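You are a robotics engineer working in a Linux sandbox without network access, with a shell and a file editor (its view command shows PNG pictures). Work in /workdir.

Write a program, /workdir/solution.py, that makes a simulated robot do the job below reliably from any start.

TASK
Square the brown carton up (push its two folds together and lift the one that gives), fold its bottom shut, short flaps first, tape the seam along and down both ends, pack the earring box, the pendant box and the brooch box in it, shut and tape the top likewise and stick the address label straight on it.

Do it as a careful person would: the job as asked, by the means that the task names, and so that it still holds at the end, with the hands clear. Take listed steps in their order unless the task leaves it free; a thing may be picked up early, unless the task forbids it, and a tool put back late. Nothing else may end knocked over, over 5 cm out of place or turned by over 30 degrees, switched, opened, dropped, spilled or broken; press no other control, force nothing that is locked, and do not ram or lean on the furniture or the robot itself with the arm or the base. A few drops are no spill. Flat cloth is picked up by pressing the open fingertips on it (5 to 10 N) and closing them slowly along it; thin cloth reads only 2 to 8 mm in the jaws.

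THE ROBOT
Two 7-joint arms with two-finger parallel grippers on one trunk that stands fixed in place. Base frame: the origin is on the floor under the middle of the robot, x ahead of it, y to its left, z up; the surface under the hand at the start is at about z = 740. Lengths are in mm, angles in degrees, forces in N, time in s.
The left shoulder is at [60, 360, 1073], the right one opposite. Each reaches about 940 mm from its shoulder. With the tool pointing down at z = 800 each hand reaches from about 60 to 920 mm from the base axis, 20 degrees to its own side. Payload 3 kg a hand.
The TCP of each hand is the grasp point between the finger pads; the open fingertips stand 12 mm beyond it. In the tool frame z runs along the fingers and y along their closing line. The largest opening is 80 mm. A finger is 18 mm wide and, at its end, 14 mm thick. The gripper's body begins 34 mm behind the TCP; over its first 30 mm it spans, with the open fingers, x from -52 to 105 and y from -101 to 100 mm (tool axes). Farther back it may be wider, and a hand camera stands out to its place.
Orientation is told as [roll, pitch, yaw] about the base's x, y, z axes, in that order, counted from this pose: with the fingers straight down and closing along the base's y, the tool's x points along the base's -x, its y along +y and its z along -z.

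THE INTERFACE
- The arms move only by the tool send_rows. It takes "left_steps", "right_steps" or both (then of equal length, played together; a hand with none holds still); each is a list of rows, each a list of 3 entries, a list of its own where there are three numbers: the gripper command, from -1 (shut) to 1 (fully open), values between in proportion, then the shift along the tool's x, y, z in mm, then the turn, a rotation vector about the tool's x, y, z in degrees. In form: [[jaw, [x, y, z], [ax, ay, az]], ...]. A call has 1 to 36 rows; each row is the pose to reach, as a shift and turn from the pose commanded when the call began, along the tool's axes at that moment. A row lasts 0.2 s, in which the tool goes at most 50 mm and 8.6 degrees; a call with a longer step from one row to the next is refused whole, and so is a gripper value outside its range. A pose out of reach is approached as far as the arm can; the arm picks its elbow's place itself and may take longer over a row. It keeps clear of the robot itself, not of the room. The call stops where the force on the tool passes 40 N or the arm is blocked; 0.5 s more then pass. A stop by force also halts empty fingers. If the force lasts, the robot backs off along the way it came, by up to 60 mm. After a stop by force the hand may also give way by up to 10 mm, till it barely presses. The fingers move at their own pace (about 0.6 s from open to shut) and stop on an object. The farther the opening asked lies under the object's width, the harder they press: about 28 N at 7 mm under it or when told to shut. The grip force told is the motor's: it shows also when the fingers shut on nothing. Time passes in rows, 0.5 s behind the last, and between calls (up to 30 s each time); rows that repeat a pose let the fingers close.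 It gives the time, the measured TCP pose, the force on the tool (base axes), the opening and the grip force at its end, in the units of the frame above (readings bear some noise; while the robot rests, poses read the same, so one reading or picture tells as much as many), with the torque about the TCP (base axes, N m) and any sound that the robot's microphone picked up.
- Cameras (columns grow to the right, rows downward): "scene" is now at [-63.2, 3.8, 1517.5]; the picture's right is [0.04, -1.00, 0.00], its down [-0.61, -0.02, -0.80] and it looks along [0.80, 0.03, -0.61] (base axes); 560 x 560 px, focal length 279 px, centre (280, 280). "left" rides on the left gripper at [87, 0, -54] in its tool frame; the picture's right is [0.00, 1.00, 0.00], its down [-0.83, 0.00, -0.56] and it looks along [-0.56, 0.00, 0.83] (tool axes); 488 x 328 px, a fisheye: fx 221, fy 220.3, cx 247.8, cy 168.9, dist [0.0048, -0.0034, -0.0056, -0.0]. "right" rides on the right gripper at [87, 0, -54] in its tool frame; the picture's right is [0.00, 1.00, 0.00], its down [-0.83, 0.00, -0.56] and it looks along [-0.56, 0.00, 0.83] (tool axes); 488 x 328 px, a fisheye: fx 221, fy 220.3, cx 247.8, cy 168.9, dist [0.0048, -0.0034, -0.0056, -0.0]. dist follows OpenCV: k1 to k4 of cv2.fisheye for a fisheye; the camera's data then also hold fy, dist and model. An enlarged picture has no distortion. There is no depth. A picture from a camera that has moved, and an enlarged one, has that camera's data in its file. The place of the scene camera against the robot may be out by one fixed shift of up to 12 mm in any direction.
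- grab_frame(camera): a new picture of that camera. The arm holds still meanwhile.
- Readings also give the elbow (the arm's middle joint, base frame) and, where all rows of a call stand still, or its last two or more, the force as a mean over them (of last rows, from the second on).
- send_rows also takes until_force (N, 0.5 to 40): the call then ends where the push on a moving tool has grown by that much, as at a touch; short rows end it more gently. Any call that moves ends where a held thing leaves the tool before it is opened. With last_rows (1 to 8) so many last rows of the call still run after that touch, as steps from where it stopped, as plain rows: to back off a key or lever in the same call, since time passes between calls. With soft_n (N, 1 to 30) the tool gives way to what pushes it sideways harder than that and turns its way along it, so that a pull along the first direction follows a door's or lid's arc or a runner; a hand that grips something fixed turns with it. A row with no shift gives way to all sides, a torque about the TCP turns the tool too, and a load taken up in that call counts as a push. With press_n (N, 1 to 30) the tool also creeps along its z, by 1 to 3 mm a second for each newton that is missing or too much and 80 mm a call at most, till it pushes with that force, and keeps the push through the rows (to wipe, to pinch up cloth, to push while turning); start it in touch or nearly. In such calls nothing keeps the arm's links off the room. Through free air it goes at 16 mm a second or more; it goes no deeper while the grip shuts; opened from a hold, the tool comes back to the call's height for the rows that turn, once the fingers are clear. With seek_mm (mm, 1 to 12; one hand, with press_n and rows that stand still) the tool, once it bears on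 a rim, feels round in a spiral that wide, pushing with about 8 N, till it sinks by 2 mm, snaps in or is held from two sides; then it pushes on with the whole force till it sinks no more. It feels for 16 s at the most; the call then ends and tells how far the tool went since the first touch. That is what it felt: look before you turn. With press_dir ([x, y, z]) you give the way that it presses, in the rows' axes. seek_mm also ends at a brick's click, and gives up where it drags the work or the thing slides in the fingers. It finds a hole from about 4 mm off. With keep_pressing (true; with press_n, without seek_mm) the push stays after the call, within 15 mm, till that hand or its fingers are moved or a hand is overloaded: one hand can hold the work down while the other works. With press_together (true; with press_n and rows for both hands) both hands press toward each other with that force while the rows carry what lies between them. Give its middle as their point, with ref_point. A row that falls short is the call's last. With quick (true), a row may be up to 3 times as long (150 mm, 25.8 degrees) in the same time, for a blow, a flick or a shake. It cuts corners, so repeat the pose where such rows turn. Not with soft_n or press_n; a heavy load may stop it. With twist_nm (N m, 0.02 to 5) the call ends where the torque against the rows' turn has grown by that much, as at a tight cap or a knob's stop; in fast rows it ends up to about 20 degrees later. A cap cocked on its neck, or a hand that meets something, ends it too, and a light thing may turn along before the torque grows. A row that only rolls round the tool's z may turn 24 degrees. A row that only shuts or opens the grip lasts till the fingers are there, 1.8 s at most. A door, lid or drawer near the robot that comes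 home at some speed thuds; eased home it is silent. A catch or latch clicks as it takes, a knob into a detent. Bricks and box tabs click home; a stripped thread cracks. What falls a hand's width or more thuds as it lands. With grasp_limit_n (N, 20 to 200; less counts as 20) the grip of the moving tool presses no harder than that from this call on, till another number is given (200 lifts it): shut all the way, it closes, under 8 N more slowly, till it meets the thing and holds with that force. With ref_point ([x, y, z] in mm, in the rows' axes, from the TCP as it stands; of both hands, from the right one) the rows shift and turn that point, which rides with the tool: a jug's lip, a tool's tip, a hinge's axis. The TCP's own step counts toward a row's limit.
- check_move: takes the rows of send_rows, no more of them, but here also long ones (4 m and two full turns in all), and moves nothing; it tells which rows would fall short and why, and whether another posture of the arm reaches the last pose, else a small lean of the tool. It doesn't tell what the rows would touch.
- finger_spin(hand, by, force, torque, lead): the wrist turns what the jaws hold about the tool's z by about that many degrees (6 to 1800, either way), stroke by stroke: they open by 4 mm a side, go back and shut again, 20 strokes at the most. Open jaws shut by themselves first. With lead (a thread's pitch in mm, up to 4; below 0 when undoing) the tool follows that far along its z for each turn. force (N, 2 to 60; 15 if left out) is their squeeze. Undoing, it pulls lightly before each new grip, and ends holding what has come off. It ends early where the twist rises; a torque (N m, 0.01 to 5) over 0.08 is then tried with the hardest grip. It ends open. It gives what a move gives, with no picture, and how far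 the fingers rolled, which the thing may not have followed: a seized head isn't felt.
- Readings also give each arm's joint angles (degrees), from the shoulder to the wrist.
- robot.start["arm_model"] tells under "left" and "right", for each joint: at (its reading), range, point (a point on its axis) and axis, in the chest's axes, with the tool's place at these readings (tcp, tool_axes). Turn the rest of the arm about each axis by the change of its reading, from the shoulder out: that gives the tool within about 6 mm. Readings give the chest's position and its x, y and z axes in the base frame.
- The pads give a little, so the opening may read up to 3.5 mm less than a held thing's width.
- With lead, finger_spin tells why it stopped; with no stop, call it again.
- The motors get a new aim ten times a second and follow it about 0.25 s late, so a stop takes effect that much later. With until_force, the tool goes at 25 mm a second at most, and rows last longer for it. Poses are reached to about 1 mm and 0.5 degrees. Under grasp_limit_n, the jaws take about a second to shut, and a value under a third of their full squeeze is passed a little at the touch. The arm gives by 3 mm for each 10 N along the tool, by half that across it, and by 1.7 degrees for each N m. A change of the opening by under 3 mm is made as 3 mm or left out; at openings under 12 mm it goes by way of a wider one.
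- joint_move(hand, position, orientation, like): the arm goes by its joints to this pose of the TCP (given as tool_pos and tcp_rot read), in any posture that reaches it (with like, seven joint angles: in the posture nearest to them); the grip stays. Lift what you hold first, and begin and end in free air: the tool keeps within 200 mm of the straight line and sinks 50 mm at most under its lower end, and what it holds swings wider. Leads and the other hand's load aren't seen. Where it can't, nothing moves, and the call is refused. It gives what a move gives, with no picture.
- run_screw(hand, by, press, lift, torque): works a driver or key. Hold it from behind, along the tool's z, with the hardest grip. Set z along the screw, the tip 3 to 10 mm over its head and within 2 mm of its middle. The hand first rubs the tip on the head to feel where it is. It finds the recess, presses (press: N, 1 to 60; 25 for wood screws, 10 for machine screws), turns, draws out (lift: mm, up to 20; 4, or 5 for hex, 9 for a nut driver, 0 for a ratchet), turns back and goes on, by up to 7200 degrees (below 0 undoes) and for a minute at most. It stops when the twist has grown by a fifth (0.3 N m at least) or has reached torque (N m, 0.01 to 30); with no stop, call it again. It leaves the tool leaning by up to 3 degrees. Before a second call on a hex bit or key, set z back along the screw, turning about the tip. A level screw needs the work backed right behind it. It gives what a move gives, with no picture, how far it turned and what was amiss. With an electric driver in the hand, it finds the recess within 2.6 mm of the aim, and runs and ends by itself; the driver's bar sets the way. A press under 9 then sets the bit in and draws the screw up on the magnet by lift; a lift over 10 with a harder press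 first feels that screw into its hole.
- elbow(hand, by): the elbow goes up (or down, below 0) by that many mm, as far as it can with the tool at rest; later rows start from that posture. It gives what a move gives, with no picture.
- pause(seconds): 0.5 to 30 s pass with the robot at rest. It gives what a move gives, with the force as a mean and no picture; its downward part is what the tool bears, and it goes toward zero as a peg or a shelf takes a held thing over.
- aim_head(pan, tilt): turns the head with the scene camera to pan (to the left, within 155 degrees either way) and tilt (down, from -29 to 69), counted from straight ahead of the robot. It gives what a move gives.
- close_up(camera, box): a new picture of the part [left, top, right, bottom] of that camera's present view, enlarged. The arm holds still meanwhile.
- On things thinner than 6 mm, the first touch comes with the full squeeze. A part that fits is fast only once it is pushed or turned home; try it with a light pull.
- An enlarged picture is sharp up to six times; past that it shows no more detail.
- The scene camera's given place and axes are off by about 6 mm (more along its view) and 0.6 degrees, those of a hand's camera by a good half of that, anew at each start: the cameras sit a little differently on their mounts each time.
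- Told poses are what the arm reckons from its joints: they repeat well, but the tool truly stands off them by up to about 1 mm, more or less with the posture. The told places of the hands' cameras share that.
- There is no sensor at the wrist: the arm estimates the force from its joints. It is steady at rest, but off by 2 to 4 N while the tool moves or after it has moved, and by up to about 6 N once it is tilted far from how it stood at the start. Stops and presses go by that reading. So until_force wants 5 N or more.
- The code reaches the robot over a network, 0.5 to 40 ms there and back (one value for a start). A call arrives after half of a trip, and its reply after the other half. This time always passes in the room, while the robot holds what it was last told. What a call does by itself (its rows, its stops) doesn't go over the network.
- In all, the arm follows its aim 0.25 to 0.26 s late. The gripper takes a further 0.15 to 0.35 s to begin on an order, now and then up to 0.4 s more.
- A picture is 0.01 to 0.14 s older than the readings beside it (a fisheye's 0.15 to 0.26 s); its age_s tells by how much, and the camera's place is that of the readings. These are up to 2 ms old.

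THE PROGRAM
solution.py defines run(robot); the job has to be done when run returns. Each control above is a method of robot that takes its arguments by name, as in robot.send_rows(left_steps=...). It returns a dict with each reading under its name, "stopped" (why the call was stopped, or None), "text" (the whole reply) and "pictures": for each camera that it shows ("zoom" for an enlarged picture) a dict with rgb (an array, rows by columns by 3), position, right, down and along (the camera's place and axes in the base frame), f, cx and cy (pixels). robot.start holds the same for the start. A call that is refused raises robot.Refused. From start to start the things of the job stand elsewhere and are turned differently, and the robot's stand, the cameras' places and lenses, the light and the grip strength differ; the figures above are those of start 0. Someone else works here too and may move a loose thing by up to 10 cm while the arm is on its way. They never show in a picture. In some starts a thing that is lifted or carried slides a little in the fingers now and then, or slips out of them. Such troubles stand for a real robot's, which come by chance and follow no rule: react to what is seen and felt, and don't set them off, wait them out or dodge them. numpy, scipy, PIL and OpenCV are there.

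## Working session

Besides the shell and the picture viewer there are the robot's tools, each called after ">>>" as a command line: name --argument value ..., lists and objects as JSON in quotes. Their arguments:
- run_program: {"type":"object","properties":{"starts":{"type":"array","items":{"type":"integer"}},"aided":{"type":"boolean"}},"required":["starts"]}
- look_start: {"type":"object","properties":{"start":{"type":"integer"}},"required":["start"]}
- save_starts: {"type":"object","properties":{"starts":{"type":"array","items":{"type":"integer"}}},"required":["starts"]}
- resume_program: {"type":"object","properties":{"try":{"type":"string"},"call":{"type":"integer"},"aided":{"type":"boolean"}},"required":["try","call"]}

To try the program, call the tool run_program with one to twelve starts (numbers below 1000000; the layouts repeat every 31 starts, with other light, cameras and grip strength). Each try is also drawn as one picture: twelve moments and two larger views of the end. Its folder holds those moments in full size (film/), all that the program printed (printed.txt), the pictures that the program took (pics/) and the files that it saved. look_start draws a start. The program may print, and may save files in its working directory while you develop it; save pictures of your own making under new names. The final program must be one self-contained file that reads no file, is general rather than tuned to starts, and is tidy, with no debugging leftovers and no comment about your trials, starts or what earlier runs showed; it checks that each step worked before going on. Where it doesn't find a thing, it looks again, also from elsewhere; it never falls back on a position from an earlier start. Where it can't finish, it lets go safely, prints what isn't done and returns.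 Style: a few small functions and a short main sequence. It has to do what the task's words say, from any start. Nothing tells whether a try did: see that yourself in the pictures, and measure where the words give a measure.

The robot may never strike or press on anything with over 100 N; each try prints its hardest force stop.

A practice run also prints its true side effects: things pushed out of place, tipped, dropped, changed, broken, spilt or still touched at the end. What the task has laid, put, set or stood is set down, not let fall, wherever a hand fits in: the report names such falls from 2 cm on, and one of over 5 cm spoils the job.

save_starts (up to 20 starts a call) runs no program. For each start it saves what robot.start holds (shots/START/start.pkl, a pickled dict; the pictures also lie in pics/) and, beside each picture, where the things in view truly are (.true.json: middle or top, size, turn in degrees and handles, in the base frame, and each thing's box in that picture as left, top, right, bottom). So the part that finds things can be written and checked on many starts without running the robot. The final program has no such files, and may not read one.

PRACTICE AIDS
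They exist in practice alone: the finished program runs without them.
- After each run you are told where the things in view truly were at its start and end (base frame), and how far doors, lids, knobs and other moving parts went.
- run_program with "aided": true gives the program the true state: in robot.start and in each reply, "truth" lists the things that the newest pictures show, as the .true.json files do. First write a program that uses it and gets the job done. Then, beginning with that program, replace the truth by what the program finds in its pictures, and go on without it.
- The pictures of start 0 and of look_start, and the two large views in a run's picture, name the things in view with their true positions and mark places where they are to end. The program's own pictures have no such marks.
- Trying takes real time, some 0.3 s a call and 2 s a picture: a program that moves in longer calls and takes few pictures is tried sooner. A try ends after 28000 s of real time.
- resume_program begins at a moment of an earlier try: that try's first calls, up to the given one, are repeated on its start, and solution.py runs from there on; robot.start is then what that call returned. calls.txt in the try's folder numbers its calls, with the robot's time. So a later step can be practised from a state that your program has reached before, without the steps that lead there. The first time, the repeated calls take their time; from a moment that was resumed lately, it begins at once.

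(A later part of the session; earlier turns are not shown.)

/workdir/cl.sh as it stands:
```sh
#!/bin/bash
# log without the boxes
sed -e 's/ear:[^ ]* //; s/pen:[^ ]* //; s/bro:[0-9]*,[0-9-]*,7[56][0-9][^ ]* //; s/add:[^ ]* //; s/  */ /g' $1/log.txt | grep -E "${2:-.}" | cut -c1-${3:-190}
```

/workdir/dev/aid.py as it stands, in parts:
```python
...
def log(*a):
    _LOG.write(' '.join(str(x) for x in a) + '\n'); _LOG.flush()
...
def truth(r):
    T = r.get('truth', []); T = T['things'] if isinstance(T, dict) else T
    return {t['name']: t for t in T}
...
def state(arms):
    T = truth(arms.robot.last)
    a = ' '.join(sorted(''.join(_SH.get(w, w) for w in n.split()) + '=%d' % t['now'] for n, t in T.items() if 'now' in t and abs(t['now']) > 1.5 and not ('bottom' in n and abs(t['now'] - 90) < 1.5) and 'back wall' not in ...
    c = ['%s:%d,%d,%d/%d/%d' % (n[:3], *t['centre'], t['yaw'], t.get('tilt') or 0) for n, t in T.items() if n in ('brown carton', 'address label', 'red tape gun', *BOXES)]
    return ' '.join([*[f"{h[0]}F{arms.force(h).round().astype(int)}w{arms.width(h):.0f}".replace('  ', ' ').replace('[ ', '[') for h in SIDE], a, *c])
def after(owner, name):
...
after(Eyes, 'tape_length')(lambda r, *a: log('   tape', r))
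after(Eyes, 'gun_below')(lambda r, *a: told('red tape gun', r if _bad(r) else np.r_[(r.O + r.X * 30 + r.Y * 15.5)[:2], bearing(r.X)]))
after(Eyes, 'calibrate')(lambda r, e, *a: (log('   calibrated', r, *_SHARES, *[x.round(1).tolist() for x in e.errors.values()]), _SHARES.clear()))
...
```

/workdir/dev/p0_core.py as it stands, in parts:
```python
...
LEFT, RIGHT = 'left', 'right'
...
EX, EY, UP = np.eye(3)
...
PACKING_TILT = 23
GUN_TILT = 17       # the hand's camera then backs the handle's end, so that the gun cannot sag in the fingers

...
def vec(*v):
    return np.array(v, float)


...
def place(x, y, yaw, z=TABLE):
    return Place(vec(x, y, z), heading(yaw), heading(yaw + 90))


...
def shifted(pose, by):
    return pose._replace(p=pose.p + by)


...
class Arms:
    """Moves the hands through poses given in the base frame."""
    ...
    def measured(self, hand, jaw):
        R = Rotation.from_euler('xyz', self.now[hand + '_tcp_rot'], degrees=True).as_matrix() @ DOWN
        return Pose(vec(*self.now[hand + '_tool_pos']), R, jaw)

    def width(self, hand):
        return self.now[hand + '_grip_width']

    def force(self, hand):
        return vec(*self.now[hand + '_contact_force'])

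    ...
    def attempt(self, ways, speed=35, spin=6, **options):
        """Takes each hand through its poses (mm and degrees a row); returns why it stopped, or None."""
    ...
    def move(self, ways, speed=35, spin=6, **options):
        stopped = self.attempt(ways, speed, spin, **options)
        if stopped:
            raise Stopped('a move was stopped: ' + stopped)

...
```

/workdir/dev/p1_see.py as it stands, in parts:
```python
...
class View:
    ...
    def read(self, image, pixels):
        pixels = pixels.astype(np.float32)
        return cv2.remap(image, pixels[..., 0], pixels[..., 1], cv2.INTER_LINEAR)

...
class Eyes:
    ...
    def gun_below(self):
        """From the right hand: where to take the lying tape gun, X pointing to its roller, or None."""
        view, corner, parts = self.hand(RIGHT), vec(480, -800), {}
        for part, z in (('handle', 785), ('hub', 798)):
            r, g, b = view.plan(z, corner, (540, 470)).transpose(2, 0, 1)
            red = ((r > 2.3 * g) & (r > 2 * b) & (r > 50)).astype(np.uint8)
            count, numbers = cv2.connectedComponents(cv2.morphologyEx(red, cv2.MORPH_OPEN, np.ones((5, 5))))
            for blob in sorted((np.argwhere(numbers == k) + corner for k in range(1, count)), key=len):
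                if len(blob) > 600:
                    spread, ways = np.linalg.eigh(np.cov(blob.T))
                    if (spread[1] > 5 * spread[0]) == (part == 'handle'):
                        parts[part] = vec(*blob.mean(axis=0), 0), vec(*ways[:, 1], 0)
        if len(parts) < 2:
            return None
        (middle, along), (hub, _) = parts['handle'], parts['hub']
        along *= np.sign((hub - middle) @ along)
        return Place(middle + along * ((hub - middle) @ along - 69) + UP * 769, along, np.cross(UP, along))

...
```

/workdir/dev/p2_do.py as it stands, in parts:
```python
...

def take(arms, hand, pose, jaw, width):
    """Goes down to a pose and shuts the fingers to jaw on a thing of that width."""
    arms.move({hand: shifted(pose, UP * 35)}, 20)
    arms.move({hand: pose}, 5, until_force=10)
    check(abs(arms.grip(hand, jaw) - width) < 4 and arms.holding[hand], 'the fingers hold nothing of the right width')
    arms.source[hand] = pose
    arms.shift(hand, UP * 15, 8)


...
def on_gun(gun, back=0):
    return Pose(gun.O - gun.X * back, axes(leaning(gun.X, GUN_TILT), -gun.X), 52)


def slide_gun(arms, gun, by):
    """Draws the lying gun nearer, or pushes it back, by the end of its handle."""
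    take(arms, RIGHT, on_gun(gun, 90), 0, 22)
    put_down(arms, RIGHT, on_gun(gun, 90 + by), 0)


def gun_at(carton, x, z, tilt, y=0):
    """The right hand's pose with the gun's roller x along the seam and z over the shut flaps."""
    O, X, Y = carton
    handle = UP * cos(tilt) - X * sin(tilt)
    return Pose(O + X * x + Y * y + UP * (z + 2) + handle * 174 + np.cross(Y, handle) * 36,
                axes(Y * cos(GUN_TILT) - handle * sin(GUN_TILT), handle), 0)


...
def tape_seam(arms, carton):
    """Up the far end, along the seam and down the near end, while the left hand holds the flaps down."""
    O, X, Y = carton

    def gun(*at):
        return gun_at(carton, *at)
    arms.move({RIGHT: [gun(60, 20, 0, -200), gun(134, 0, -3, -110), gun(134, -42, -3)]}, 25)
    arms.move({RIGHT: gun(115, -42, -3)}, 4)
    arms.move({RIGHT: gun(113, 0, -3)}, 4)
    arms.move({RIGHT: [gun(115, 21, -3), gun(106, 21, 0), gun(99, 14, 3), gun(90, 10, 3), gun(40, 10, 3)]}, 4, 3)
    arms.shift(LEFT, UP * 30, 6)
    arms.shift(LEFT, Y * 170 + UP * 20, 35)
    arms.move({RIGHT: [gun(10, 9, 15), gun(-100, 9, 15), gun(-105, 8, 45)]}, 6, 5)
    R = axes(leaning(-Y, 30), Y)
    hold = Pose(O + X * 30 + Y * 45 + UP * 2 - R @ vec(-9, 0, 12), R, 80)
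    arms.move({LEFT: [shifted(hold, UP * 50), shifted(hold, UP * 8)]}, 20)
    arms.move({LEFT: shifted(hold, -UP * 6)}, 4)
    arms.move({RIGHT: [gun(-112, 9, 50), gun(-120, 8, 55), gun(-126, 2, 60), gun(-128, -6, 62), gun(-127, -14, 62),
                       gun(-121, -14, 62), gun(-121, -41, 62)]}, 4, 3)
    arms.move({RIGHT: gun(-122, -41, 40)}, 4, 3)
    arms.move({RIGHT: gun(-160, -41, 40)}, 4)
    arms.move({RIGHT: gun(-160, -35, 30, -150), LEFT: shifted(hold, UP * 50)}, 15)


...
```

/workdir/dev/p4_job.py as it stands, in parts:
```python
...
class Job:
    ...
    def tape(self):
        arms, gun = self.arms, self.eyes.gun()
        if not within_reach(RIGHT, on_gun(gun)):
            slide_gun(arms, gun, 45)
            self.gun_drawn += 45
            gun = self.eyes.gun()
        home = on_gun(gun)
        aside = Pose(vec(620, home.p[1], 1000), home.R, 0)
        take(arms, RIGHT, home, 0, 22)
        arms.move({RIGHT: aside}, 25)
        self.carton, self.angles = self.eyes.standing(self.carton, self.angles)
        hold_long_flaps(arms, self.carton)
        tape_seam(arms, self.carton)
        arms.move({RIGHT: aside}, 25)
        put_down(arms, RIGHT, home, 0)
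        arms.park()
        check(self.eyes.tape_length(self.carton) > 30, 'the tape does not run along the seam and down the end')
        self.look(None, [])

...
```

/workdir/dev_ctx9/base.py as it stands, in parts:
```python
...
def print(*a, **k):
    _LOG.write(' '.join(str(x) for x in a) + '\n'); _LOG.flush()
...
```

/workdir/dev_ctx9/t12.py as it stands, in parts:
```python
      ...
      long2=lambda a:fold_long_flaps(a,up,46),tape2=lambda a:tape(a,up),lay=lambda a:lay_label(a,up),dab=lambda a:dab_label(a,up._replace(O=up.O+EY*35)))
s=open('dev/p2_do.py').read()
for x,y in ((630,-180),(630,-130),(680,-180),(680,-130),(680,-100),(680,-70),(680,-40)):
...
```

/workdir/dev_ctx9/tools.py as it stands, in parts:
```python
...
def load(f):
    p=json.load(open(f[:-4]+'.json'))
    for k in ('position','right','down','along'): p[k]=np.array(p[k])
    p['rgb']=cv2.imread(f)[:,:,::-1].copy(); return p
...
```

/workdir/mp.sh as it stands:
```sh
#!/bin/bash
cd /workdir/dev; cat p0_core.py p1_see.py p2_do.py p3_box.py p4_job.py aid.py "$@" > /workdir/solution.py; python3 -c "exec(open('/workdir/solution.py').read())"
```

```bash
cd /workdir
python3 - <<'E'
def sub(f,a,b,n=1):
    s=open(f).read(); assert s.count(a)==n,(f,a,s.count(a)); open(f,'w').write(s.replace(a,b))
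sub('dev/p1_see.py',"@ along - 69)","@ along - 60)")
sub('dev/p2_do.py',"handle * 174","handle * 169")
sub('dev/p2_do.py',"on_gun(gun, 90","on_gun(gun, 100",2)
sub('dev/aid.py',"r.X * 30","r.X * 26")
sub('dev/aid.py',"w{arms.width(h):.0f}\"","w{arms.width(h):.0f}\"+(f\"g{arms.now[h+'_gripper_force']:.0f}\" if arms.holding[h] else '')")
s=open('dev/aid.py').read()
s=s.replace("""[*[f"{h[0]}F{arms.force(h).round().astype(int)}w{arms.width(h):.0f}"+(f"g{arms.now[h+'_gripper_force']:.0f}" if arms.holding[h] else '').replace""","""[*[(f"{h[0]}F{arms.force(h).round().astype(int)}w{arms.width(h):.0f}"+(f"g{arms.now[h+'_gripper_force']:.0f}" if arms.holding[h] else '')).replace""")
open('dev/aid.py','w').write(s)
sub('dev/p2_do.py','''def take(arms, hand, pose, jaw, width):
    """Goes down to a pose and shuts the fingers to jaw on a thing of that width."""
    arms.move({hand: shifted(pose, UP * 35)}, 20)
    arms.move({hand: pose}, 5, until_force=10)
''','''def take(arms, hand, pose, jaw, width, beside=0):
    """Goes down beside a pose, then to it, and shuts the fingers to jaw on a thing of that width."""
    arms.move({hand: shifted(pose, beside + UP * 35)}, 20)
    arms.move({hand: [shifted(pose, beside), pose]}, 5, until_force=10)
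''')
sub('dev/p2_do.py',"-gun.X), 52)\n\n\ndef slide","-gun.X), 44)\n\n\ndef slide")
sub('dev/p4_job.py',"take(arms, RIGHT, home, 0, 22)","take(arms, RIGHT, home, 0, 22, -gun.X * 10)       # one finger ends against the roll and braces the gun")
sub('dev/p2_do.py',"""    arms.move({RIGHT: [gun(60, 20, 0, -200), gun(134, 0, -3, -110), gun(134, -42, -3)]}, 25)
    arms.move({RIGHT: gun(115, -42, -3)}, 4)
    arms.move({RIGHT: gun(113, 0, -3)}, 4)
    arms.move({RIGHT: [gun(115, 21, -3), gun(106, 21, 0), gun(99, 14, 3), gun(90, 10, 3), gun(40, 10, 3)]}, 4, 3)
""","""    arms.move({RIGHT: [gun(60, 20, 0, -200), gun(134, 0, -3, -110), gun(134, -41, -3)]}, 25)
    arms.move({RIGHT: gun(112, -40, -3)}, 4)
    arms.move({RIGHT: gun(100, 3, -3)}, 4)
    arms.move({RIGHT: [gun(102, 17, -3), gun(98, 17, 0), gun(90, 11, 3), gun(40, 11, 3)]}, 4, 3)
""")
sub('dev/p2_do.py',"""    arms.move({RIGHT: [gun(-112, 9, 50), gun(-120, 8, 55), gun(-126, 2, 60), gun(-128, -6, 62), gun(-127, -14, 62),
                       gun(-121, -14, 62), gun(-121, -41, 62)]}, 4, 3)
""","""    arms.move({RIGHT: [gun(-112, 9, 50), gun(-120, 9, 60), gun(-127, 3, 70), gun(-129, -5, 80), gun(-128, -11, 85)]}, 4, 3)
    arms.move({RIGHT: gun(-122, -12, 85)}, 4, 3)
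    arms.move({RIGHT: gun(-120.5, -39, 85)}, 4, 3)
""")
E
cat >> dev/e33.py <<'E'
_move = Arms.attempt
def _att(arms, *a, **k):
    r = _move(arms, *a, **k); t = truth(arms.robot.last).get('red tape gun'); c = truth(arms.robot.last).get('brown carton')
    if t and arms.holding[RIGHT] and t['centre'][2] > 850:
        O, X, Y = place(635.3, -175, -5, 919); C, H = vec(*t['centre']), vec(*t['handles'][0]); d = (C - H) @ np.c_[X, UP]; d = complex(*d)
        d /= abs(d); ro = complex((C - O) @ X, (C - O) @ UP) + d / np.exp(1j * np.arctan2(16.5, 93.3)) * complex(139, -52)
        M = Rotation.from_matrix(arms.measured(RIGHT, 0).R @ arms.aim[RIGHT].R.T).as_rotvec(degrees=True) / 1.7 @ Y
        log('    tape roller %.0f %.0f tilt %.0f y %.0f M %.2f w %.1f d' % (ro.real, ro.imag, np.degrees(np.angle(-d / 1j)) - 10, (C - O) @ Y, M, arms.width(RIGHT)), (arms.measured(RIGHT, 0).p - arms.aim[RIGHT].p) @ np.c_[X, UP], arms.now['right_joint angles'])
    return r
_att.__name__ = 'attempt'; _att.__code__ = _att.__code__.replace(co_name='g'); Arms.attempt = _att
E
./mp.sh e33.py
```

```text
(no output)
```

>>> resume_program --try "061_start107" --call 232 --aided true

```text
start 107: the program ran to its end; ended at 589 s after 49 calls; force stops 0; side effects: none; picture: runs/068_start107/film.png
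truly, at the start (base frame, mm): brown carton middle [683.0, -167.0, 742.0], turned -65.0 degrees; earring box middle [678.0, 63.0, 755.0], turned 5.0 degrees; brown carton inside top [642.0, -186.0, 818.0], turned -65.0 degrees; pendant box middle [831.0, 13.0, 754.0], turned -101.0 degrees; brooch box middle [623.0, 157.0, 756.0], turned -129.0 degrees; address label middle [827.0, 145.0, 815.0], turned -107.0 degrees; brown carton back bottom flap middle [667.0, -341.0, 751.0], turned to 0.0 degrees (shut 90.0, open 0.0); brown carton front bottom flap middle [602.0, -205.0, 742.0], turned to 0.0 degrees (shut 90.0, open 0.0); brown carton left bottom flap middle [591.0, -172.0, 748.0], turned to 0.0 degrees (shut 90.0, open 0.0); brown carton back wall middle [747.0, -303.0, 751.0], turned to 178.0 degrees (shut 90.0, open 0.0); label feeder middle [851.0, 138.0, 777.0], turned -107.0 degrees; brown carton left wall middle [668.0, -136.0, 748.0], turned to 2.0 degrees (shut 90.0, open 0.0); brown carton back top flap middle [827.0, -265.0, 751.0], turned to 0.0 degrees (shut 90.0, open 0.0); brown carton front top flap middle [763.0, -129.0, 742.0], turned to 0.0 degrees (shut 90.0, open 0.0); brown carton left top flap middle [744.0, -99.0, 748.0], turned to 0.0 degrees (shut 90.0, open 0.0)
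truly, at the end (base frame, mm): brown carton middle [642.0, -98.0, 866.0], turned 176.0 degrees; earring box middle [584.0, 261.0, 755.0], turned 0.0 degrees; brown carton inside top [636.0, -175.0, 911.0], turned 176.0 degrees; pendant box middle [662.0, 261.0, 754.0], turned 90.0 degrees; brooch box middle [623.0, 157.0, 756.0], turned -129.0 degrees; address label middle [827.0, 145.0, 815.0], turned -107.0 degrees; brown carton back wall middle [624.0, -251.0, 866.0], turned to 92.6 degrees (shut 90.0, open 0.0); brown carton back bottom flap middle [627.0, -213.0, 917.0], turned to 90.0 degrees (shut 90.0, open 0.0); brown carton right bottom flap middle [560.0, -171.0, 913.0], turned to 90.1 degrees (shut 90.0, open 0.0); brown carton right wall middle [522.0, -166.0, 866.0], turned to 87.4 degrees (shut 90.0, open 0.0); brown carton back top flap middle [624.0, -251.0, 778.0], turned to 0.3 degrees (shut 90.0, open 0.0); brown carton front bottom flap middle [639.0, -137.0, 917.0], turned to 90.3 degrees (shut 90.0, open 0.0); brown carton right top flap middle [522.0, -166.0, 782.0], turned to -0.0 degrees (shut 90.0, open 0.0); brown carton left wall middle [745.0, -183.0, 866.0], turned to 87.4 degrees (shut 90.0, open 0.0)
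truly, parts that move: brown carton back bottom flap turns from 90 (shut) to 0 (open) degrees: 0 at the start, 0 to 90.3 on the way, 90 at the end; brown carton front bottom flap turns from 90 (shut) to 0 (open) degrees: 0 at the start, 0 to 90.4 on the way, 90.3 at the end; brown carton left bottom flap turns from 90 (shut) to 0 (open) degrees: 0 at the start, 0 to 90.1 on the way, 90 at the end; brown carton back wall turns from 90 (shut) to 0 (open) degrees: 178 at the start, 92.6 to 178 on the way, 92.6 at the end; brown carton left wall turns from 90 (shut) to 0 (open) degrees: 2 at the start, 2 to 87.4 on the way, 87.4 at the end; brown carton back top flap turns from 90 (shut) to 0 (open) degrees: 0 at the start, -0.6 to 1.5 on the way, 0.3 at the end; brown carton front top flap turns from 90 (shut) to 0 (open) degrees: 0 at the start, 0 to 1.6 on the way, 1.6 at the end; brown carton left top flap turns from 90 (shut) to 0 (open) degrees: 0 at the start, 0 to 0 on the way, 0 at the end
```

```bash
cd /workdir && ./cl.sh runs/068_start107 "tape|TROUB" | sed -e 's/bro:[^ ]* //; s/Lw=87//'
```

```text
 see #3 r red tape gun [ 813 -601 6] err [-1.2 1.6 -0.3]
 see #6 r red tape gun [ 814 -603 7] err [-0.3 -0.4 0.8]
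#11 tape:9 lF[0 0 1]w79 rF[0 0 -5]w22g20 Bb=44 red:646,-602,1001/7/1 
 tape roller 175 5 tilt 79 y -424 M 0.23 w 22.1 d [-0.5 0.6] [-4.2, 11.5, -22.8, 119.7, 22.3, 37.6, -49.2]
 tape roller 175 3 tilt 79 y -423 M 0.23 w 22.1 d [-0. 0.1] [-4.1, 11.5, -22.8, 119.7, 22.3, 37.5, -49.2]
 tape roller 174 4 tilt 79 y -424 M 0.17 w 22.1 d [-0.4 0.8] [-4.2, 11.5, -22.8, 119.7, 22.3, 37.6, -49.1]
#15 tape_seam:6 lF[-1 0 20]w31 rF[-2 -1 -5]w22g20  red:825,-192,1013/165/91 
 tape roller 132 -42 tilt -3 y -0 M -0.10 w 22.1 d [-0.7 -0.5] [3.0, 44.2, -6.0, 73.1, 79.8, 82.2, 67.0]
#16 tape_seam:7 lF[-1 0 20]w31 rF[2 -3 -6]w23g20  red:807,-191,1015/-58/89 HEARD rip 
 tape roller 123 -44 tilt 1 y -1 M -0.75 w 22.6 d [ 1.2 -0.1] [3.5, 39.5, -5.9, 80.2, 79.7, 80.9, 63.5]
#17 tape_seam:8 lF[-3 1 20]w31 rF[3 0 -8]w24g20 red:797,-192,1058/-47/86 HEARD rip, rip 
 tape roller 123 -4 tilt 5 y -3 M -0.86 w 23.9 d [1.1 0.4] [5.3, 34.4, -8.3, 82.9, 79.9, 82.2, 65.8]
#18 tape_seam:9 lF[-2 0 20]w31 rF[-2 0 8]w22g20 red:717,-185,1074/-55/87 HEARD rip, rip, rip 
 tape roller 38 13 tilt 3 y -3 M 0.10 w 22.1 d [-0.4 5.6] [6.8, 18.7, -7.5, 104.0, 80.1, 78.2, 56.4]
#19 tape_seam:10 lF[0 0 -1]w29 rF[-2 1 8]w22g20 red:717,-184,1074/-54/87 
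 tape roller 37 14 tilt 3 y -2 M 0.18 w 22.1 d [-0.1 5.5] [6.8, 18.7, -7.5, 104.0, 80.3, 78.4, 56.4]
#20 tape_seam:11 lF[-1 0 -1]w29 rF[-1 0 7]w22g20  red:717,-185,1074/-55/87 
 tape roller 38 13 tilt 3 y -3 M 0.25 w 22.1 d [-0.1 5.4] [6.7, 18.8, -7.5, 104.0, 80.3, 78.5, 56.5]
#22 tape_seam:12 lF[0 1 0]w29 rF[-2 1 -1]w23g20  red:467,-165,1064/-8/88 HEARD rip, rip, rip, rip, rip rip, rip 
 tape roller -101 13 tilt 48 y -5 M -0.06 w 22.6 d [-0.3 1.1] [11.0, -26.5, -2.6, 161.9, 99.1, 62.8, -1.6]
#23 tape_seam:15 lF[0 1 10]w80 rF[-3 2 -2]w23g20  red:467,-165,1064/-8/88 
 tape roller -101 13 tilt 48 y -5 M -0.13 w 22.6 d [-0.5 1.2] [11.0, -26.5, -2.6, 161.9, 99.2, 62.9, -1.6]
#24 tape_seam:16 lF[-4 2 32]w80 rF[-2 1 -3]w23g20  red:466,-165,1064/-8/88 
 tape roller -103 13 tilt 47 y -5 M -0.12 w 22.6 d [-0.9 1.3] [10.9, -26.5, -2.5, 161.9, 99.2, 62.8, -1.6]
#26 tape_seam:17 lF[-4 1 32]w80 rF[-4 1 -6]w22g20  red:370,-157,973/-7/90 
 tape roller -131 -9 tilt 85 y -5 M 0.09 w 22.1 d [-0.8 0.5] [79.5, -59.5, -87.6, 173.6, 103.3, 28.6, -91.3]
#27 tape_seam:18 lF[-2 0 31]w80 rF[-14 0 -6]w22g20  red:373,-157,971/-7/90 HEARD rip 
 tape roller -130 -14 tilt 84 y -5 M 0.39 w 22.1 d [-4. 0.2] [80.1, -59.3, -88.0, 173.0, 103.1, 28.7, -90.6]
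#28 tape_seam:19 lF[-2 1 31]w80 rF[-10 2 -4]w23g20  red:376,-157,943/-7/90 HEARD rip 
 tape roller -129 -46 tilt 82 y -5 M 0.37 w 22.6 d [-3.2 0.5] [86.0, -58.2, -97.1, 170.8, 100.9, 31.5, -94.8]
#29 tape_seam:20 lF[-3 2 31]w80 rF[-5 1 -5]w24g20  red:459,-165,1014/-11/87 
 tape roller -142 -49 tilt 34 y -5 M 0.10 w 23.9 d [-0.2 -0.4] [80.6, -55.0, -67.9, 162.2, 80.1, 17.7, -3.6]
#30 tape_seam:21 lF[-2 0 30]w80 rF[-2 1 -6]w24g20  red:421,-162,1014/-11/87 
 tape roller -180 -49 tilt 34 y -6 M 0.10 w 23.9 d [-0.9 -0.3] [76.4, -59.6, -62.9, 168.3, 83.3, 14.4, -4.9]
#31 tape_seam:22 lF[1 1 1]w80 rF[-3 0 -6]w24g20 Ft=1  red:434,-312,1027/-12/87 HEARD snap 
 tape roller -181 -40 tilt 24 y -154 M 0.12 w 23.7 d [-0.4 0.3] [39.6, -49.0, -62.4, 164.6, 44.6, 51.6, 28.8]
#32 tape:13 lF[2 1 -2]w80 rF[-1 -1 -5]w22g20 Ft=1  red:649,-601,1000/6/1 
 tape roller 177 3 tilt 79 y -423 M 0.20 w 22.1 d [0.2 0.3] [92.6, -22.5, -116.6, 120.1, -18.2, 36.5, -21.9]
 tape 60
```

View /workdir/runs/068_start107/far.png

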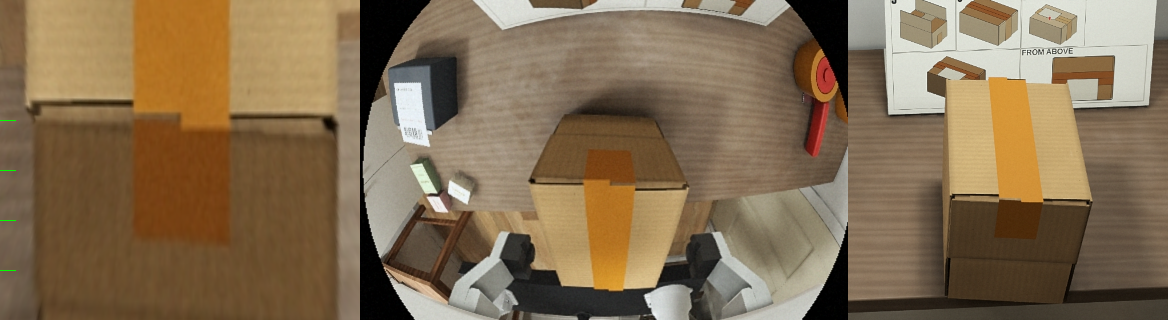

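```bash
cd /workdir && python3 - <<'E'
def sub(f,a,b,n=1):
    s=open(f).read(); assert s.count(a)==n,(f,a,s.count(a)); open(f,'w').write(s.replace(a,b))
sub('dev/p2_do.py',"gun(112, -40, -3)","gun(109, -39, -3)")
sub('dev/p2_do.py',"gun(100, 3, -3)","gun(98, 3, -3)")
sub('dev/p2_do.py',"gun(102, 17, -3)","gun(101, 17, -3)")
sub('dev/p2_do.py',"""    arms.move({RIGHT: gun(-122, -41, 40)}, 4, 3)
    arms.move({RIGHT: gun(-160, -41, 40)}, 4)
""","""    arms.move({RIGHT: [gun(-120, -38, 60), gun(-112, -36, 38)]}, 4, 3)
    arms.move({RIGHT: gun(-160, -38, 38)}, 4)
""")
E
cat > dev/e35.py <<'E'
_seam = tape_seam
def tape_seam(arms, carton):
    _seam(arms, carton)
    for dx, dz, dy in ((15, 0, 0), (25, 0, 0), (35, 0, 0), (25, -74, 0), (25, 0, 30)):
        gun = partial(gun_at, carton._replace(O=carton.O - EX * dx + UP * dz + EY * dy))
        arms.attempt({RIGHT: [gun(-125, 9, 15), gun(-125, 9, 45)]}, 25)
        print(dx, dz, dy, arms.attempt({RIGHT: [gun(-120, 9, 60), gun(-127, 3, 70), gun(-129, -5, 80), gun(-128, -11, 85)]}, 4, 3), arms.now['right_joint angles'], arms.now['right_elbow'])
        print(arms.attempt({RIGHT: gun(-121, -39, 85)}, 4, 3), arms.attempt({RIGHT: [gun(-120, -38, 60), gun(-112, -36, 38), gun(-160, -38, 38)]}, 4, 3), arms.attempt({RIGHT: gun(-160, -35, 30, -150)}, 15))
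E
./mp.sh e33.py e35.py
```

```text
(no output)
```

>>> resume_program --try "061_start107" --call 232 --aided true

```text
start 107: the program ran to its end; ended at 709 s after 84 calls; force stops 0; side effects: none; picture: runs/069_start107/film.png
truly, at the start (base frame, mm): brown carton middle [683.0, -167.0, 742.0], turned -65.0 degrees; earring box middle [678.0, 63.0, 755.0], turned 5.0 degrees; brown carton inside top [642.0, -186.0, 818.0], turned -65.0 degrees; pendant box middle [831.0, 13.0, 754.0], turned -101.0 degrees; brooch box middle [623.0, 157.0, 756.0], turned -129.0 degrees; address label middle [827.0, 145.0, 815.0], turned -107.0 degrees; brown carton back bottom flap middle [667.0, -341.0, 751.0], turned to 0.0 degrees (shut 90.0, open 0.0); brown carton front bottom flap middle [602.0, -205.0, 742.0], turned to 0.0 degrees (shut 90.0, open 0.0); brown carton left bottom flap middle [591.0, -172.0, 748.0], turned to 0.0 degrees (shut 90.0, open 0.0); brown carton back wall middle [747.0, -303.0, 751.0], turned to 178.0 degrees (shut 90.0, open 0.0); label feeder middle [851.0, 138.0, 777.0], turned -107.0 degrees; brown carton left wall middle [668.0, -136.0, 748.0], turned to 2.0 degrees (shut 90.0, open 0.0); brown carton back top flap middle [827.0, -265.0, 751.0], turned to 0.0 degrees (shut 90.0, open 0.0); brown carton front top flap middle [763.0, -129.0, 742.0], turned to 0.0 degrees (shut 90.0, open 0.0); brown carton left top flap middle [744.0, -99.0, 748.0], turned to 0.0 degrees (shut 90.0, open 0.0)
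truly, at the end (base frame, mm): brown carton middle [683.0, -93.0, 866.0], turned 173.0 degrees; earring box middle [584.0, 261.0, 755.0], turned 0.0 degrees; brown carton inside top [674.0, -169.0, 911.0], turned 173.0 degrees; pendant box middle [662.0, 261.0, 754.0], turned 90.0 degrees; brooch box middle [623.0, 157.0, 756.0], turned -129.0 degrees; address label middle [827.0, 145.0, 815.0], turned -107.0 degrees; brown carton back bottom flap middle [669.0, -216.0, 940.0], turned to 53.3 degrees (shut 90.0, open 0.0); brown carton back wall middle [665.0, -246.0, 866.0], turned to 89.9 degrees (shut 90.0, open 0.0); brown carton right bottom flap middle [601.0, -161.0, 915.0], turned to 87.7 degrees (shut 90.0, open 0.0); brown carton right wall middle [563.0, -157.0, 866.0], turned to 90.1 degrees (shut 90.0, open 0.0); brown carton back top flap middle [665.0, -245.0, 778.0], turned to 1.2 degrees (shut 90.0, open 0.0); brown carton left bottom flap middle [747.0, -178.0, 915.0], turned to 87.9 degrees (shut 90.0, open 0.0); brown carton right top flap middle [563.0, -157.0, 782.0], turned to -0.0 degrees (shut 90.0, open 0.0); brown carton front bottom flap middle [679.0, -124.0, 940.0], turned to 53.2 degrees (shut 90.0, open 0.0)
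truly, parts that move: brown carton back bottom flap turns from 90 (shut) to 0 (open) degrees: 0 at the start, 0 to 90.4 on the way, 53.3 at the end; brown carton front bottom flap turns from 90 (shut) to 0 (open) degrees: 0 at the start, 0 to 90.3 on the way, 53.2 at the end; brown carton left bottom flap turns from 90 (shut) to 0 (open) degrees: 0 at the start, 0 to 90.2 on the way, 87.9 at the end; brown carton back wall turns from 90 (shut) to 0 (open) degrees: 178 at the start, 87.6 to 178 on the way, 89.9 at the end; brown carton left wall turns from 90 (shut) to 0 (open) degrees: 2 at the start, 2 to 92.4 on the way, 90.1 at the end; brown carton back top flap turns from 90 (shut) to 0 (open) degrees: 0 at the start, -0.6 to 1.2 on the way, 1.2 at the end; brown carton front top flap turns from 90 (shut) to 0 (open) degrees: 0 at the start, -0.3 to 1.4 on the way, -0.1 at the end; brown carton left top flap turns from 90 (shut) to 0 (open) degrees: 0 at the start, 0 to 0 on the way, 0 at the end
15 0 0 right hand out of reach, approached as far as the arm can: row 28 (row 28: the arm would meet the robot's body; short by 6.0 mm and 2.0 degrees) [76.6, -73.9, -78.1, 173.6, 110.1, 10.2, -82.1] [69.0, -670.0, 1176.9]
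None None right hand out of reach, approached as far as the arm can: row 8 (row 8: joint 5, 6 at its end (1 is at the shoulder); short by 9.0 mm and 1.0 degrees)
25 0 0 right hand out of reach, approached as far as the arm can: row 21 (row 21: the arm would meet the robot's body; short by 6.0 mm and 2.0 degrees) [80.7, -82.1, -76.7, 168.1, 126.8, -1.3, -90.9] [89.0, -678.9, 1135.0]
right hand out of reach, approached as far as the arm can: row 1 (row 1: the arm would meet the robot's body; short by 4.0 mm and 1.0 degrees) None right hand out of reach, approached as far as the arm can: row 8 (row 8: joint 5, 6 at its end (1 is at the shoulder); short by 8.0 mm and 1.0 degrees)
35 0 0 right hand out of reach, approached as far as the arm can: row 18 (row 18: the arm would meet the robot's body; short by 6.0 mm and 2.0 degrees) [80.7, -82.5, -74.4, 167.6, 129.1, -3.2, -88.7] [88.0, -679.0, 1136.0]
right hand out of reach, approached as far as the arm can: row 1 (row 1: the arm would meet the robot's body; short by 4.0 mm and 1.0 degrees) None right hand out of reach, approached as far as the arm can: row 8 (row 8: joint 5, 6 at its end (1 is at the shoulder); short by 8.0 mm and 0.0 degrees)
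25 -74 0 None [81.2, -83.4, -114.8, 170.3, 89.0, 9.6, -107.3] [85.0, -685.9, 1074.9]
None None right hand out of reach, approached as far as the arm can: row 9 (row 9: joint 5, 6 at its end (1 is at the shoulder); short by 7.0 mm and 0.0 degrees)
25 0 30 right hand out of reach, approached as far as the arm can: row 20 (row 20: the arm would meet the robot's body; short by 7.0 mm and 2.0 degrees) [84.9, -70.1, -72.2, 167.6, 129.7, 9.4, -85.4] [112.1, -654.0, 1204.1]
right hand out of reach, approached as far as the arm can: row 1 (row 1: the arm would meet the robot's body; short by 3.0 mm and 1.0 degrees) None None
the tape does not run along the seam and down the end
```

```bash
cd /workdir && ./cl.sh runs/069_start107 "tape|TROUB" 170 | sed -e 's/Lw=87//' | sed -n 7,48p
```

```text
#15 tape_seam:6 lF[0 1 20]w31 rF[-4 -1 -6]w22g20  bro:641,-99,866/175/90 red:825,-193,1012/165/91 
 tape roller 132 -43 tilt -3 y -1 M -0.12 w 22.1 d [-0.6 -2. ] [3.3, 44.4, -6.5, 73.1, 80.2, 82.4, 66.7]
#16 tape_seam:7 lF[0 1 20]w31 rF[3 1 -6]w23g20  bro:641,-99,866/175/90 red:804,-191,1016/-57/88 HEARD rip 
 tape roller 123 -44 tilt 2 y -1 M -0.69 w 22.9 d [ 0.4 -0.4] [3.9, 38.9, -6.4, 81.3, 80.1, 81.2, 63.2]
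#17 tape_seam:8 lF[-2 2 21]w31 rF[2 -1 -6]w24g20 bro:641,-99,866/175/90 red:794,-191,1057/-50/85 HEARD rip 
 tape roller 120 -5 tilt 5 y -2 M -0.67 w 24.2 d [ 0.3 -1.1] [4.0, 34.0, -6.4, 83.5, 79.0, 81.6, 65.8]
#18 tape_seam:9 lF[-1 1 21]w31 rF[-1 -1 8]w22g20 bro:641,-99,866/175/90 red:716,-186,1074/-73/84 
 tape roller 36 14 tilt 3 y -4 M 0.07 w 22.1 d [-0.7 4.9] [5.2, 18.5, -5.6, 104.3, 79.8, 77.6, 56.3]
#19 tape_seam:10 lF[0 -1 0]w30 rF[-2 0 8]w22g20 Fb=86 bro:642,-98,866/175/90 red:716,-187,1074/-76/83 
 tape roller 36 14 tilt 3 y -5 M 0.28 w 22.1 d [-0.8 4.8] [5.2, 18.5, -5.6, 104.2, 79.6, 77.7, 56.7]
#20 tape_seam:11 lF[0 -1 0]w30 rF[-2 0 8]w22g20 Fb=86  bro:642,-98,866/175/90 red:716,-186,1074/-77/83 
 tape roller 36 14 tilt 3 y -4 M 0.28 w 22.1 d [-0.8 4.8] [5.2, 18.5, -5.6, 104.2, 79.6, 77.7, 56.7]
#22 tape_seam:12 lF[0 -1 0]w30 rF[-3 0 -2]w23g20 Bb=86 Fb=81  bro:638,-99,869/175/90 red:467,-168,1065/-14/85 HEARD snap 
 tape roller -93 18 tilt 51 y -8 M -0.21 w 23.4 d [-0.1 0. ] [11.9, -26.2, -3.6, 161.8, 98.8, 62.8, -2.1]
#23 tape_seam:15 lF[-1 0 13]w80 rF[-3 0 -3]w23g20 Bb=87 Fb=83 Lw=89 bro:637,-100,866/175/90 red:466,-168,1064/-14/85 
 tape roller -96 16 tilt 50 y -8 M 0.06 w 23.1 d [-0.5 -0.5] [11.9, -26.1, -3.6, 161.8, 98.7, 62.8, -1.6]
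#24 tape_seam:16 lF[-3 1 33]w80 rF[-3 0 -2]w23g20 Bb=87 Lw=89 bro:637,-100,866/175/90 red:465,-167,1064/-14/85 
 tape roller -99 15 tilt 49 y -7 M -0.01 w 23.1 d [-1.4 -0.2] [11.9, -26.2, -3.6, 161.8, 98.7, 62.8, -1.6]
#26 tape_seam:17 lF[-3 1 33]w80 rF[-6 0 -6]w22g20 Bb=53 Lw=89 bro:638,-100,866/175/90 red:369,-160,972/-12/89 
 tape roller -133 -11 tilt 85 y -8 M 0.24 w 22.1 d [-1.2 0.3] [79.4, -60.5, -87.8, 173.6, 103.6, 27.5, -91.7]
#27 tape_seam:18 lF[-2 0 32]w80 rF[-10 1 -6]w22g20 Bb=53 Lw=92 bro:638,-100,866/175/90 red:374,-160,971/-12/89 
 tape roller -128 -12 tilt 85 y -8 M 0.37 w 22.1 d [-2.5 -0.1] [80.4, -60.2, -88.3, 172.7, 103.6, 27.6, -91.3]
#28 tape_seam:19 lF[-3 0 33]w80 rF[-12 2 -3]w22g20 Bb=53 Lw=92 bro:638,-100,866/175/90 red:374,-160,944/-12/89 
 tape roller -129 -41 tilt 84 y -8 M 0.44 w 22.1 d [-3.4 0.5] [85.7, -58.4, -96.8, 170.9, 101.9, 30.9, -95.5]
#30 tape_seam:20 lF[-2 0 31]w80 rF[-9 1 -3]w24g20 Bb=73 Lw=92 bro:638,-100,866/175/90 red:472,-167,1021/-21/83 
 tape roller -133 -43 tilt 32 y -6 M 0.29 w 23.7 d [-2.1 0.2] [81.5, -54.0, -68.2, 160.2, 75.3, 18.8, 3.8]
#31 tape_seam:21 lF[-2 0 31]w80 rF[-4 2 -5]w24g20 Bb=53 Lw=92 bro:638,-100,866/175/90 red:426,-165,1019/-21/83 
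 tape roller -178 -45 tilt 33 y -8 M 0.01 w 23.7 d [-0.5 -0.2] [76.3, -59.7, -62.5, 167.8, 79.3, 14.4, 1.2]
#32 tape_seam:22 lF[0 1 -2]w80 rF[-3 2 -7]w24g20 Bb=53 Fb=53 Lw=91 bro:637,-103,866/175/90 red:435,-316,1027/-25/83 
 tape roller -177 -40 tilt 24 y -158 M 0.12 w 23.7 d [ 0.6 -0.2] [40.2, -49.7, -63.1, 164.6, 43.7, 50.9, 29.4]
#33 tape_seam:4 lF[2 2 -1]w80 rF[-4 2 -8]w22g20 Bb=53 Fb=53 Lw=91 bro:637,-103,866/175/90 red:431,-164,1061/-14/85 
 tape roller -143 7 tilt 45 y -7 M 0.26 w 22.1 d [-0.7 -1. ] [69.2, -56.9, -52.5, 167.7, 81.6, 19.2, 0.3]
#34 tape_seam:5 lF[1 1 0]w80 rF[-2 2 -8]w22g20 Bb=53 Fb=53 Lw=91 bro:637,-103,866/175/90 red:368,-160,1002/-11/88 STOP right hand out of reach, approached as far as the a
 tape roller -147 -3 tilt 75 y -8 M 0.00 w 22.1 d [0. 0.] [76.6, -73.9, -78.1, 173.6, 110.1, 10.2, -82.1]
#35 tape_seam:6 lF[1 0 0]w80 rF[-3 0 -8]w22g20 Bb=53 Fb=53 Lw=91 bro:637,-103,866/175/90 red:363,-159,945/-11/89 
 tape roller -138 -37 tilt 85 y -8 M -0.02 w 22.1 d [-0.3 0.1] [82.8, -67.9, -99.3, 172.2, 99.8, 22.6, -99.7]
#37 tape_seam:6 lF[0 0 0]w80 rF[-2 2 -6]w22g19 Bb=53 Fb=53 Lb=87 Lw=89 Rb=87 bro:644,-104,866/176/90 red:414,-163,1022/-15/85 
 tape roller -176 -38 tilt 38 y -7 M -0.09 w 22.1 d [0.3 0.5] [92.5, -84.3, -74.0, 154.5, 131.0, -16.2, -64.3]
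#38 tape_seam:6 lF[0 0 0]w80 rF[-3 0 -6]w22g20 Bb=53 Fb=53 Lb=87 Lw=89 Rb=87 bro:644,-104,866/176/90 red:418,-264,1026/-17/84 STOP right hand out of reach, approached as 
 tape roller -177 -38 tilt 33 y -108 M 0.00 w 22.1 d [0. 0.] [81.4, -83.9, -82.8, 143.9, 163.9, -32.9, -102.7]
#39 tape_seam:4 lF[2 0 0]w80 rF[-3 1 -6]w22g20 Bb=53 Fb=53 Lb=87 Lw=89 Rb=87 bro:644,-104,866/176/90 red:422,-165,1062/-14/85 
 tape roller -152 8 tilt 45 y -9 M 0.21 w 22.1 d [0.9 0.2] [91.9, -81.1, -69.9, 151.6, 141.2, -15.4, -75.9]
```

```bash
cd /workdir; grep -h "hold_long_flaps:7" runs/06[01]*/log.txt | grep -o "Lw=[0-9]*" | sort | uniq -c | tr '\n' ' '; sed -i 's/^GUN_TILT = 17 /GUN_TILT = 0 /' dev/p0_core.py; sed -i 's/@ along - 60)/@ along - 56.5)/' dev/p1_see.py; sed -i 's/handle \* 169/handle * 166/' dev/p2_do.py; sed -i 's/r.X \* 26/r.X * 22.5/' dev/aid.py; ./mp.sh e33.py
```

```text
     18 Lw=87      26 Lw=88       1 Lw=89       1 Lw=90 
```

>>> resume_program --try "061_start107" --call 232 --aided true

```text
start 107: the program ran to its end; ended at 590 s after 53 calls; force stops 0; side effects: none; picture: runs/070_start107/film.png
truly, at the start (base frame, mm): brown carton middle [683.0, -167.0, 742.0], turned -65.0 degrees; earring box middle [678.0, 63.0, 755.0], turned 5.0 degrees; brown carton inside top [642.0, -186.0, 818.0], turned -65.0 degrees; pendant box middle [831.0, 13.0, 754.0], turned -101.0 degrees; brooch box middle [623.0, 157.0, 756.0], turned -129.0 degrees; address label middle [827.0, 145.0, 815.0], turned -107.0 degrees; brown carton back bottom flap middle [667.0, -341.0, 751.0], turned to 0.0 degrees (shut 90.0, open 0.0); brown carton front bottom flap middle [602.0, -205.0, 742.0], turned to 0.0 degrees (shut 90.0, open 0.0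); brown carton left bottom flap middle [591.0, -172.0, 748.0], turned to 0.0 degrees (shut 90.0, open 0.0); brown carton back wall middle [747.0, -303.0, 751.0], turned to 178.0 degrees (shut 90.0, open 0.0); label feeder middle [851.0, 138.0, 777.0], turned -107.0 degrees; brown carton left wall middle [668.0, -136.0, 748.0], turned to 2.0 degrees (shut 90.0, open 0.0); brown carton back top flap middle [827.0, -265.0, 751.0], turned to 0.0 degrees (shut 90.0, open 0.0); brown carton front top flap middle [763.0, -129.0, 742.0], turned to 0.0 degrees (shut 90.0, open 0.0); brown carton left top flap middle [744.0, -99.0, 748.0], turned to 0.0 degrees (shut 90.0, open 0.0)
truly, at the end (base frame, mm): brown carton middle [148.0, -378.0, 155.0], turned -22.0 degrees; earring box middle [584.0, 261.0, 755.0], turned 0.0 degrees; brown carton inside top [165.0, -337.0, 79.0], turned -22.0 degrees; pendant box middle [662.0, 261.0, 754.0], turned 90.0 degrees; brooch box middle [623.0, 157.0, 756.0], turned -129.0 degrees; address label middle [827.0, 145.0, 815.0], turned -107.0 degrees
truly, parts that move: brown carton back bottom flap turns from 90 (shut) to 0 (open) degrees: 0 at the start, 0 to 90.3 on the way, 90.2 at the end; brown carton front bottom flap turns from 90 (shut) to 0 (open) degrees: 0 at the start, 0 to 90.3 on the way, 90.2 at the end; brown carton left bottom flap turns from 90 (shut) to 0 (open) degrees: 0 at the start, 0 to 90 on the way, 89.9 at the end; brown carton back wall turns from 90 (shut) to 0 (open) degrees: 178 at the start, 91.7 to 178 on the way, 91.7 at the end; brown carton left wall turns from 90 (shut) to 0 (open) degrees: 2 at the start, 2 to 88.3 on the way, 88.3 at the end; brown carton back top flap turns from 90 (shut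) to 0 (open) degrees: 0 at the start, -0.6 to 1.3 on the way, 0 at the end; brown carton front top flap turns from 90 (shut) to 0 (open) degrees: 0 at the start, 0 to 0.5 on the way, 0.5 at the end; brown carton left top flap turns from 90 (shut) to 0 (open) degrees: 0 at the start, 0 to 0 on the way, 0 at the end
the tape does not run along the seam and down the end
```

```bash
cd /workdir && ./cl.sh runs/070_start107 "tape|TROUB|take|grip" 170 | sed -e 's/Lw=87//; s/bro:[^ ]* //; s/d \[.*//' | sed -n 3,48p
```

```text
#7 take:2 lF[1 0 0]w79 rF[1 -2 1]w43  red:814,-603,769/6/0 
#8 take:3 lF[1 0 0]w79 rF[0 -2 1]w43 red:816,-603,769/6/0 
#9 grip:5 lF[0 0 -1]w79 rF[0 -2 1]w22 red:818,-602,769/6/0 
#10 take:6 lF[1 0 0]w79 rF[0 -1 -2]w22g20  red:817,-601,782/7/3 
#11 tape:9 lF[0 0 1]w79 rF[2 0 -5]w22g20 Bb=44 red:645,-601,998/7/4 
 tape roller 169 -5 tilt 76 y -424 M 0.28 w 22.1 
 tape roller 169 -5 tilt 76 y -425 M 0.22 w 22.1 
 tape roller 169 -4 tilt 76 y -424 M 0.22 w 22.1 
#15 tape_seam:6 lF[1 0 20]w31 rF[-4 0 -6]w22g20  red:825,-190,1010/127/93 
 tape roller 132 -46 tilt -2 y 2 M -0.12 w 22.1 
#16 tape_seam:7 lF[1 1 20]w31 rF[0 -1 -6]w23g20  red:803,-189,1013/60/93 
 tape roller 121 -47 tilt 2 y 1 M -0.71 w 22.9 
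#17 tape_seam:8 lF[-1 2 21]w31 rF[2 0 -7]w24g20 red:794,-188,1055/31/93 HEARD rip 
 tape roller 119 -7 tilt 5 y 1 M -0.84 w 23.9 
#18 tape_seam:9 lF[-1 3 20]w31 rF[3 -3 -3]w30g20 red:733,-185,1073/7/96 HEARD rip 
 tape roller 116 7 tilt 27 y -1 M -1.54 w 30.4 
#19 tape_seam:10 lF[0 1 1]w30 rF[-5 -2 -5]w22g20 Lw=88 red:717,-181,1056/62/95 HEARD snap 
 tape roller 36 -4 tilt 2 y 1 M 0.24 w 22.1 
#20 tape_seam:11 lF[1 0 -1]w30 rF[-6 0 -6]w22g20 red:718,-181,1056/62/95 HEARD thud 
 tape roller 38 -5 tilt 3 y 1 M 0.24 w 22.1 
#22 tape_seam:12 lF[0 0 -1]w30 rF[-3 0 -7]w22g20 red:476,-162,1052/3/94 
 tape roller -97 -2 tilt 45 y -1 M -0.00 w 22.1 
#23 tape_seam:15 lF[0 0 -1]w80 rF[-4 1 -5]w22g20 red:475,-162,1052/3/94 
 tape roller -99 -2 tilt 45 y -1 M 0.06 w 22.1 
#24 tape_seam:16 lF[1 0 1]w80 rF[-4 1 -5]w22g20 red:475,-162,1052/3/94 
 tape roller -99 -2 tilt 45 y -1 M 0.06 w 22.1 
#26 tape_seam:17 lF[0 0 0]w80 rF[-5 1 -6]w22g20 red:383,-155,971/1/90 
 tape roller -119 -12 tilt 85 y -2 M 0.18 w 22.1 
#27 tape_seam:18 lF[0 0 0]w80 rF[-4 1 -6]w22g20 red:389,-155,970/1/90 
 tape roller -113 -12 tilt 85 y -2 M 0.18 w 22.1 
#28 tape_seam:19 lF[1 0 0]w80 rF[-4 1 -4]w22g20 red:390,-155,943/1/90 
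 tape roller -112 -40 tilt 85 y -1 M 0.12 w 22.1 
#30 tape_seam:20 lF[1 1 0]w80 rF[-3 0 -7]w22g20 red:484,-162,1013/4/94 
 tape roller -108 -48 tilt 38 y -0 M 0.06 w 22.1 
#31 tape_seam:21 lF[0 0 1]w80 rF[-4 0 -6]w22g20 red:436,-159,1012/4/94 
 tape roller -155 -48 tilt 38 y -1 M 0.06 w 22.1 
#32 tape_seam:22 lF[0 2 -2]w80 rF[-4 -1 -5]w22g20 red:442,-310,1018/6/95 
 tape roller -157 -48 tilt 30 y -151 M -0.00 w 22.1 
#33 tape:13 lF[0 2 -2]w80 rF[0 -2 -3]w22g20 red:656,-600,989/7/17 
 tape roller 155 -42 tilt 61 y -422 M 0.21 w 22.1 
#36 grip:5 lF[0 1 -1]w80 rF[1 0 0]w44 red:831,-600,769/7/0 
 tape 0
TROUBLE the tape does not run along the seam and down the end lF[0 -1 0]w80 rF[1 -2 0]w78 add:827,145,815/-107/0
#42 grip:5 lF[0 -1 0]w80 rF[1 -2 0]w78 
#44 grip:5 lF[1 0 -2]w80 rF[1 -2 0]w78 
```

```bash
cd /workdir && python3 - <<'E'
import pickle
s=pickle.load(open('shots/3/start.pkl','rb')); print(list(s)); print(s['text'][:900])
E
for d in runs/06[01]*; do echo -n "${d##*start}:"; grep -E " tape:[78] " $d/log.txt | grep -o "red:[^ ]*" | sed 's/.*\///' | tr '\n' ' '; echo -n "| "; done; grep -o "grip[^,]*force[^,]*" runs/061_start101/calls.txt | head -3
```

```text
['stopped', 'text', 't', 'left_tool_pos', 'left_tcp_rot', 'left_contact_force', 'left_ft_torque', 'left_grip_width', 'left_gripper_force', 'left_joint angles', 'left_elbow', 'right_tool_pos', 'right_tcp_rot', 'right_contact_force', 'right_ft_torque', 'right_grip_width', 'right_gripper_force', 'right_joint angles', 'right_elbow', 'chest position', 'chest axes', 'head pan, tilt', 'pictures', 'arm_model']
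t: 0.0
left_tool_pos: [525.4, 190.7, 977.8]
left_tcp_rot: [0.0, 0.0, -0.2]
left_contact_force: [0.0, 0.0, 0.0]
left_ft_torque: [0.0, 0.0, 0.0]
left_grip_width: 79.9
left_gripper_force: 0.1
left_joint angles: [13.9, -1.7, 6.1, 135.6, 0.2, 46.2, 19.6]
left_elbow: [128.1, 334.0, 1390.9]
right_tool_pos: [493.5, -236.7, 1047.8]
right_tcp_rot: [0.0, 0.2, 0.0]
right_contact_force: [0.0, 0.0, 0.0]
right_ft_torque: [0.0, 0.0, 0.0]
right_grip_width: 79.9
right_gripper_force: 0.1
right_joint angles: [7.4, -15.1, 8.2, 138.7, 2.6, 56.5, 13.9]
right_elbow: [54.9, -349.2, 1398.9]
chest position: [0.2, -0.0, 1073.2]
chest axes: [[1.0, 0.0, 0.0], [0.0, 1.0, 0.0], [0.0, 0.0, 1.0]]
head pan, tilt: [2.2, 40.7]
36:0 0 | 37:| 43:1 10 0 0 | 45:0 0 | 46:1 0 1 0 0 | 47:0 0 | 59:0 0 | 60:0 0 | 63:0 0 0 0 0 | 71:0 0 0 1 | 80:1 0 | 85:0 | 100:0 0 | 101:0 0 | 102:0 0 | 107:18 | 116:0 | 122:0 0 | 93:0 | 94:0 0 | 95:0 0 | 96:0 0 | 97:0 0 | 99:0 0 | 
```

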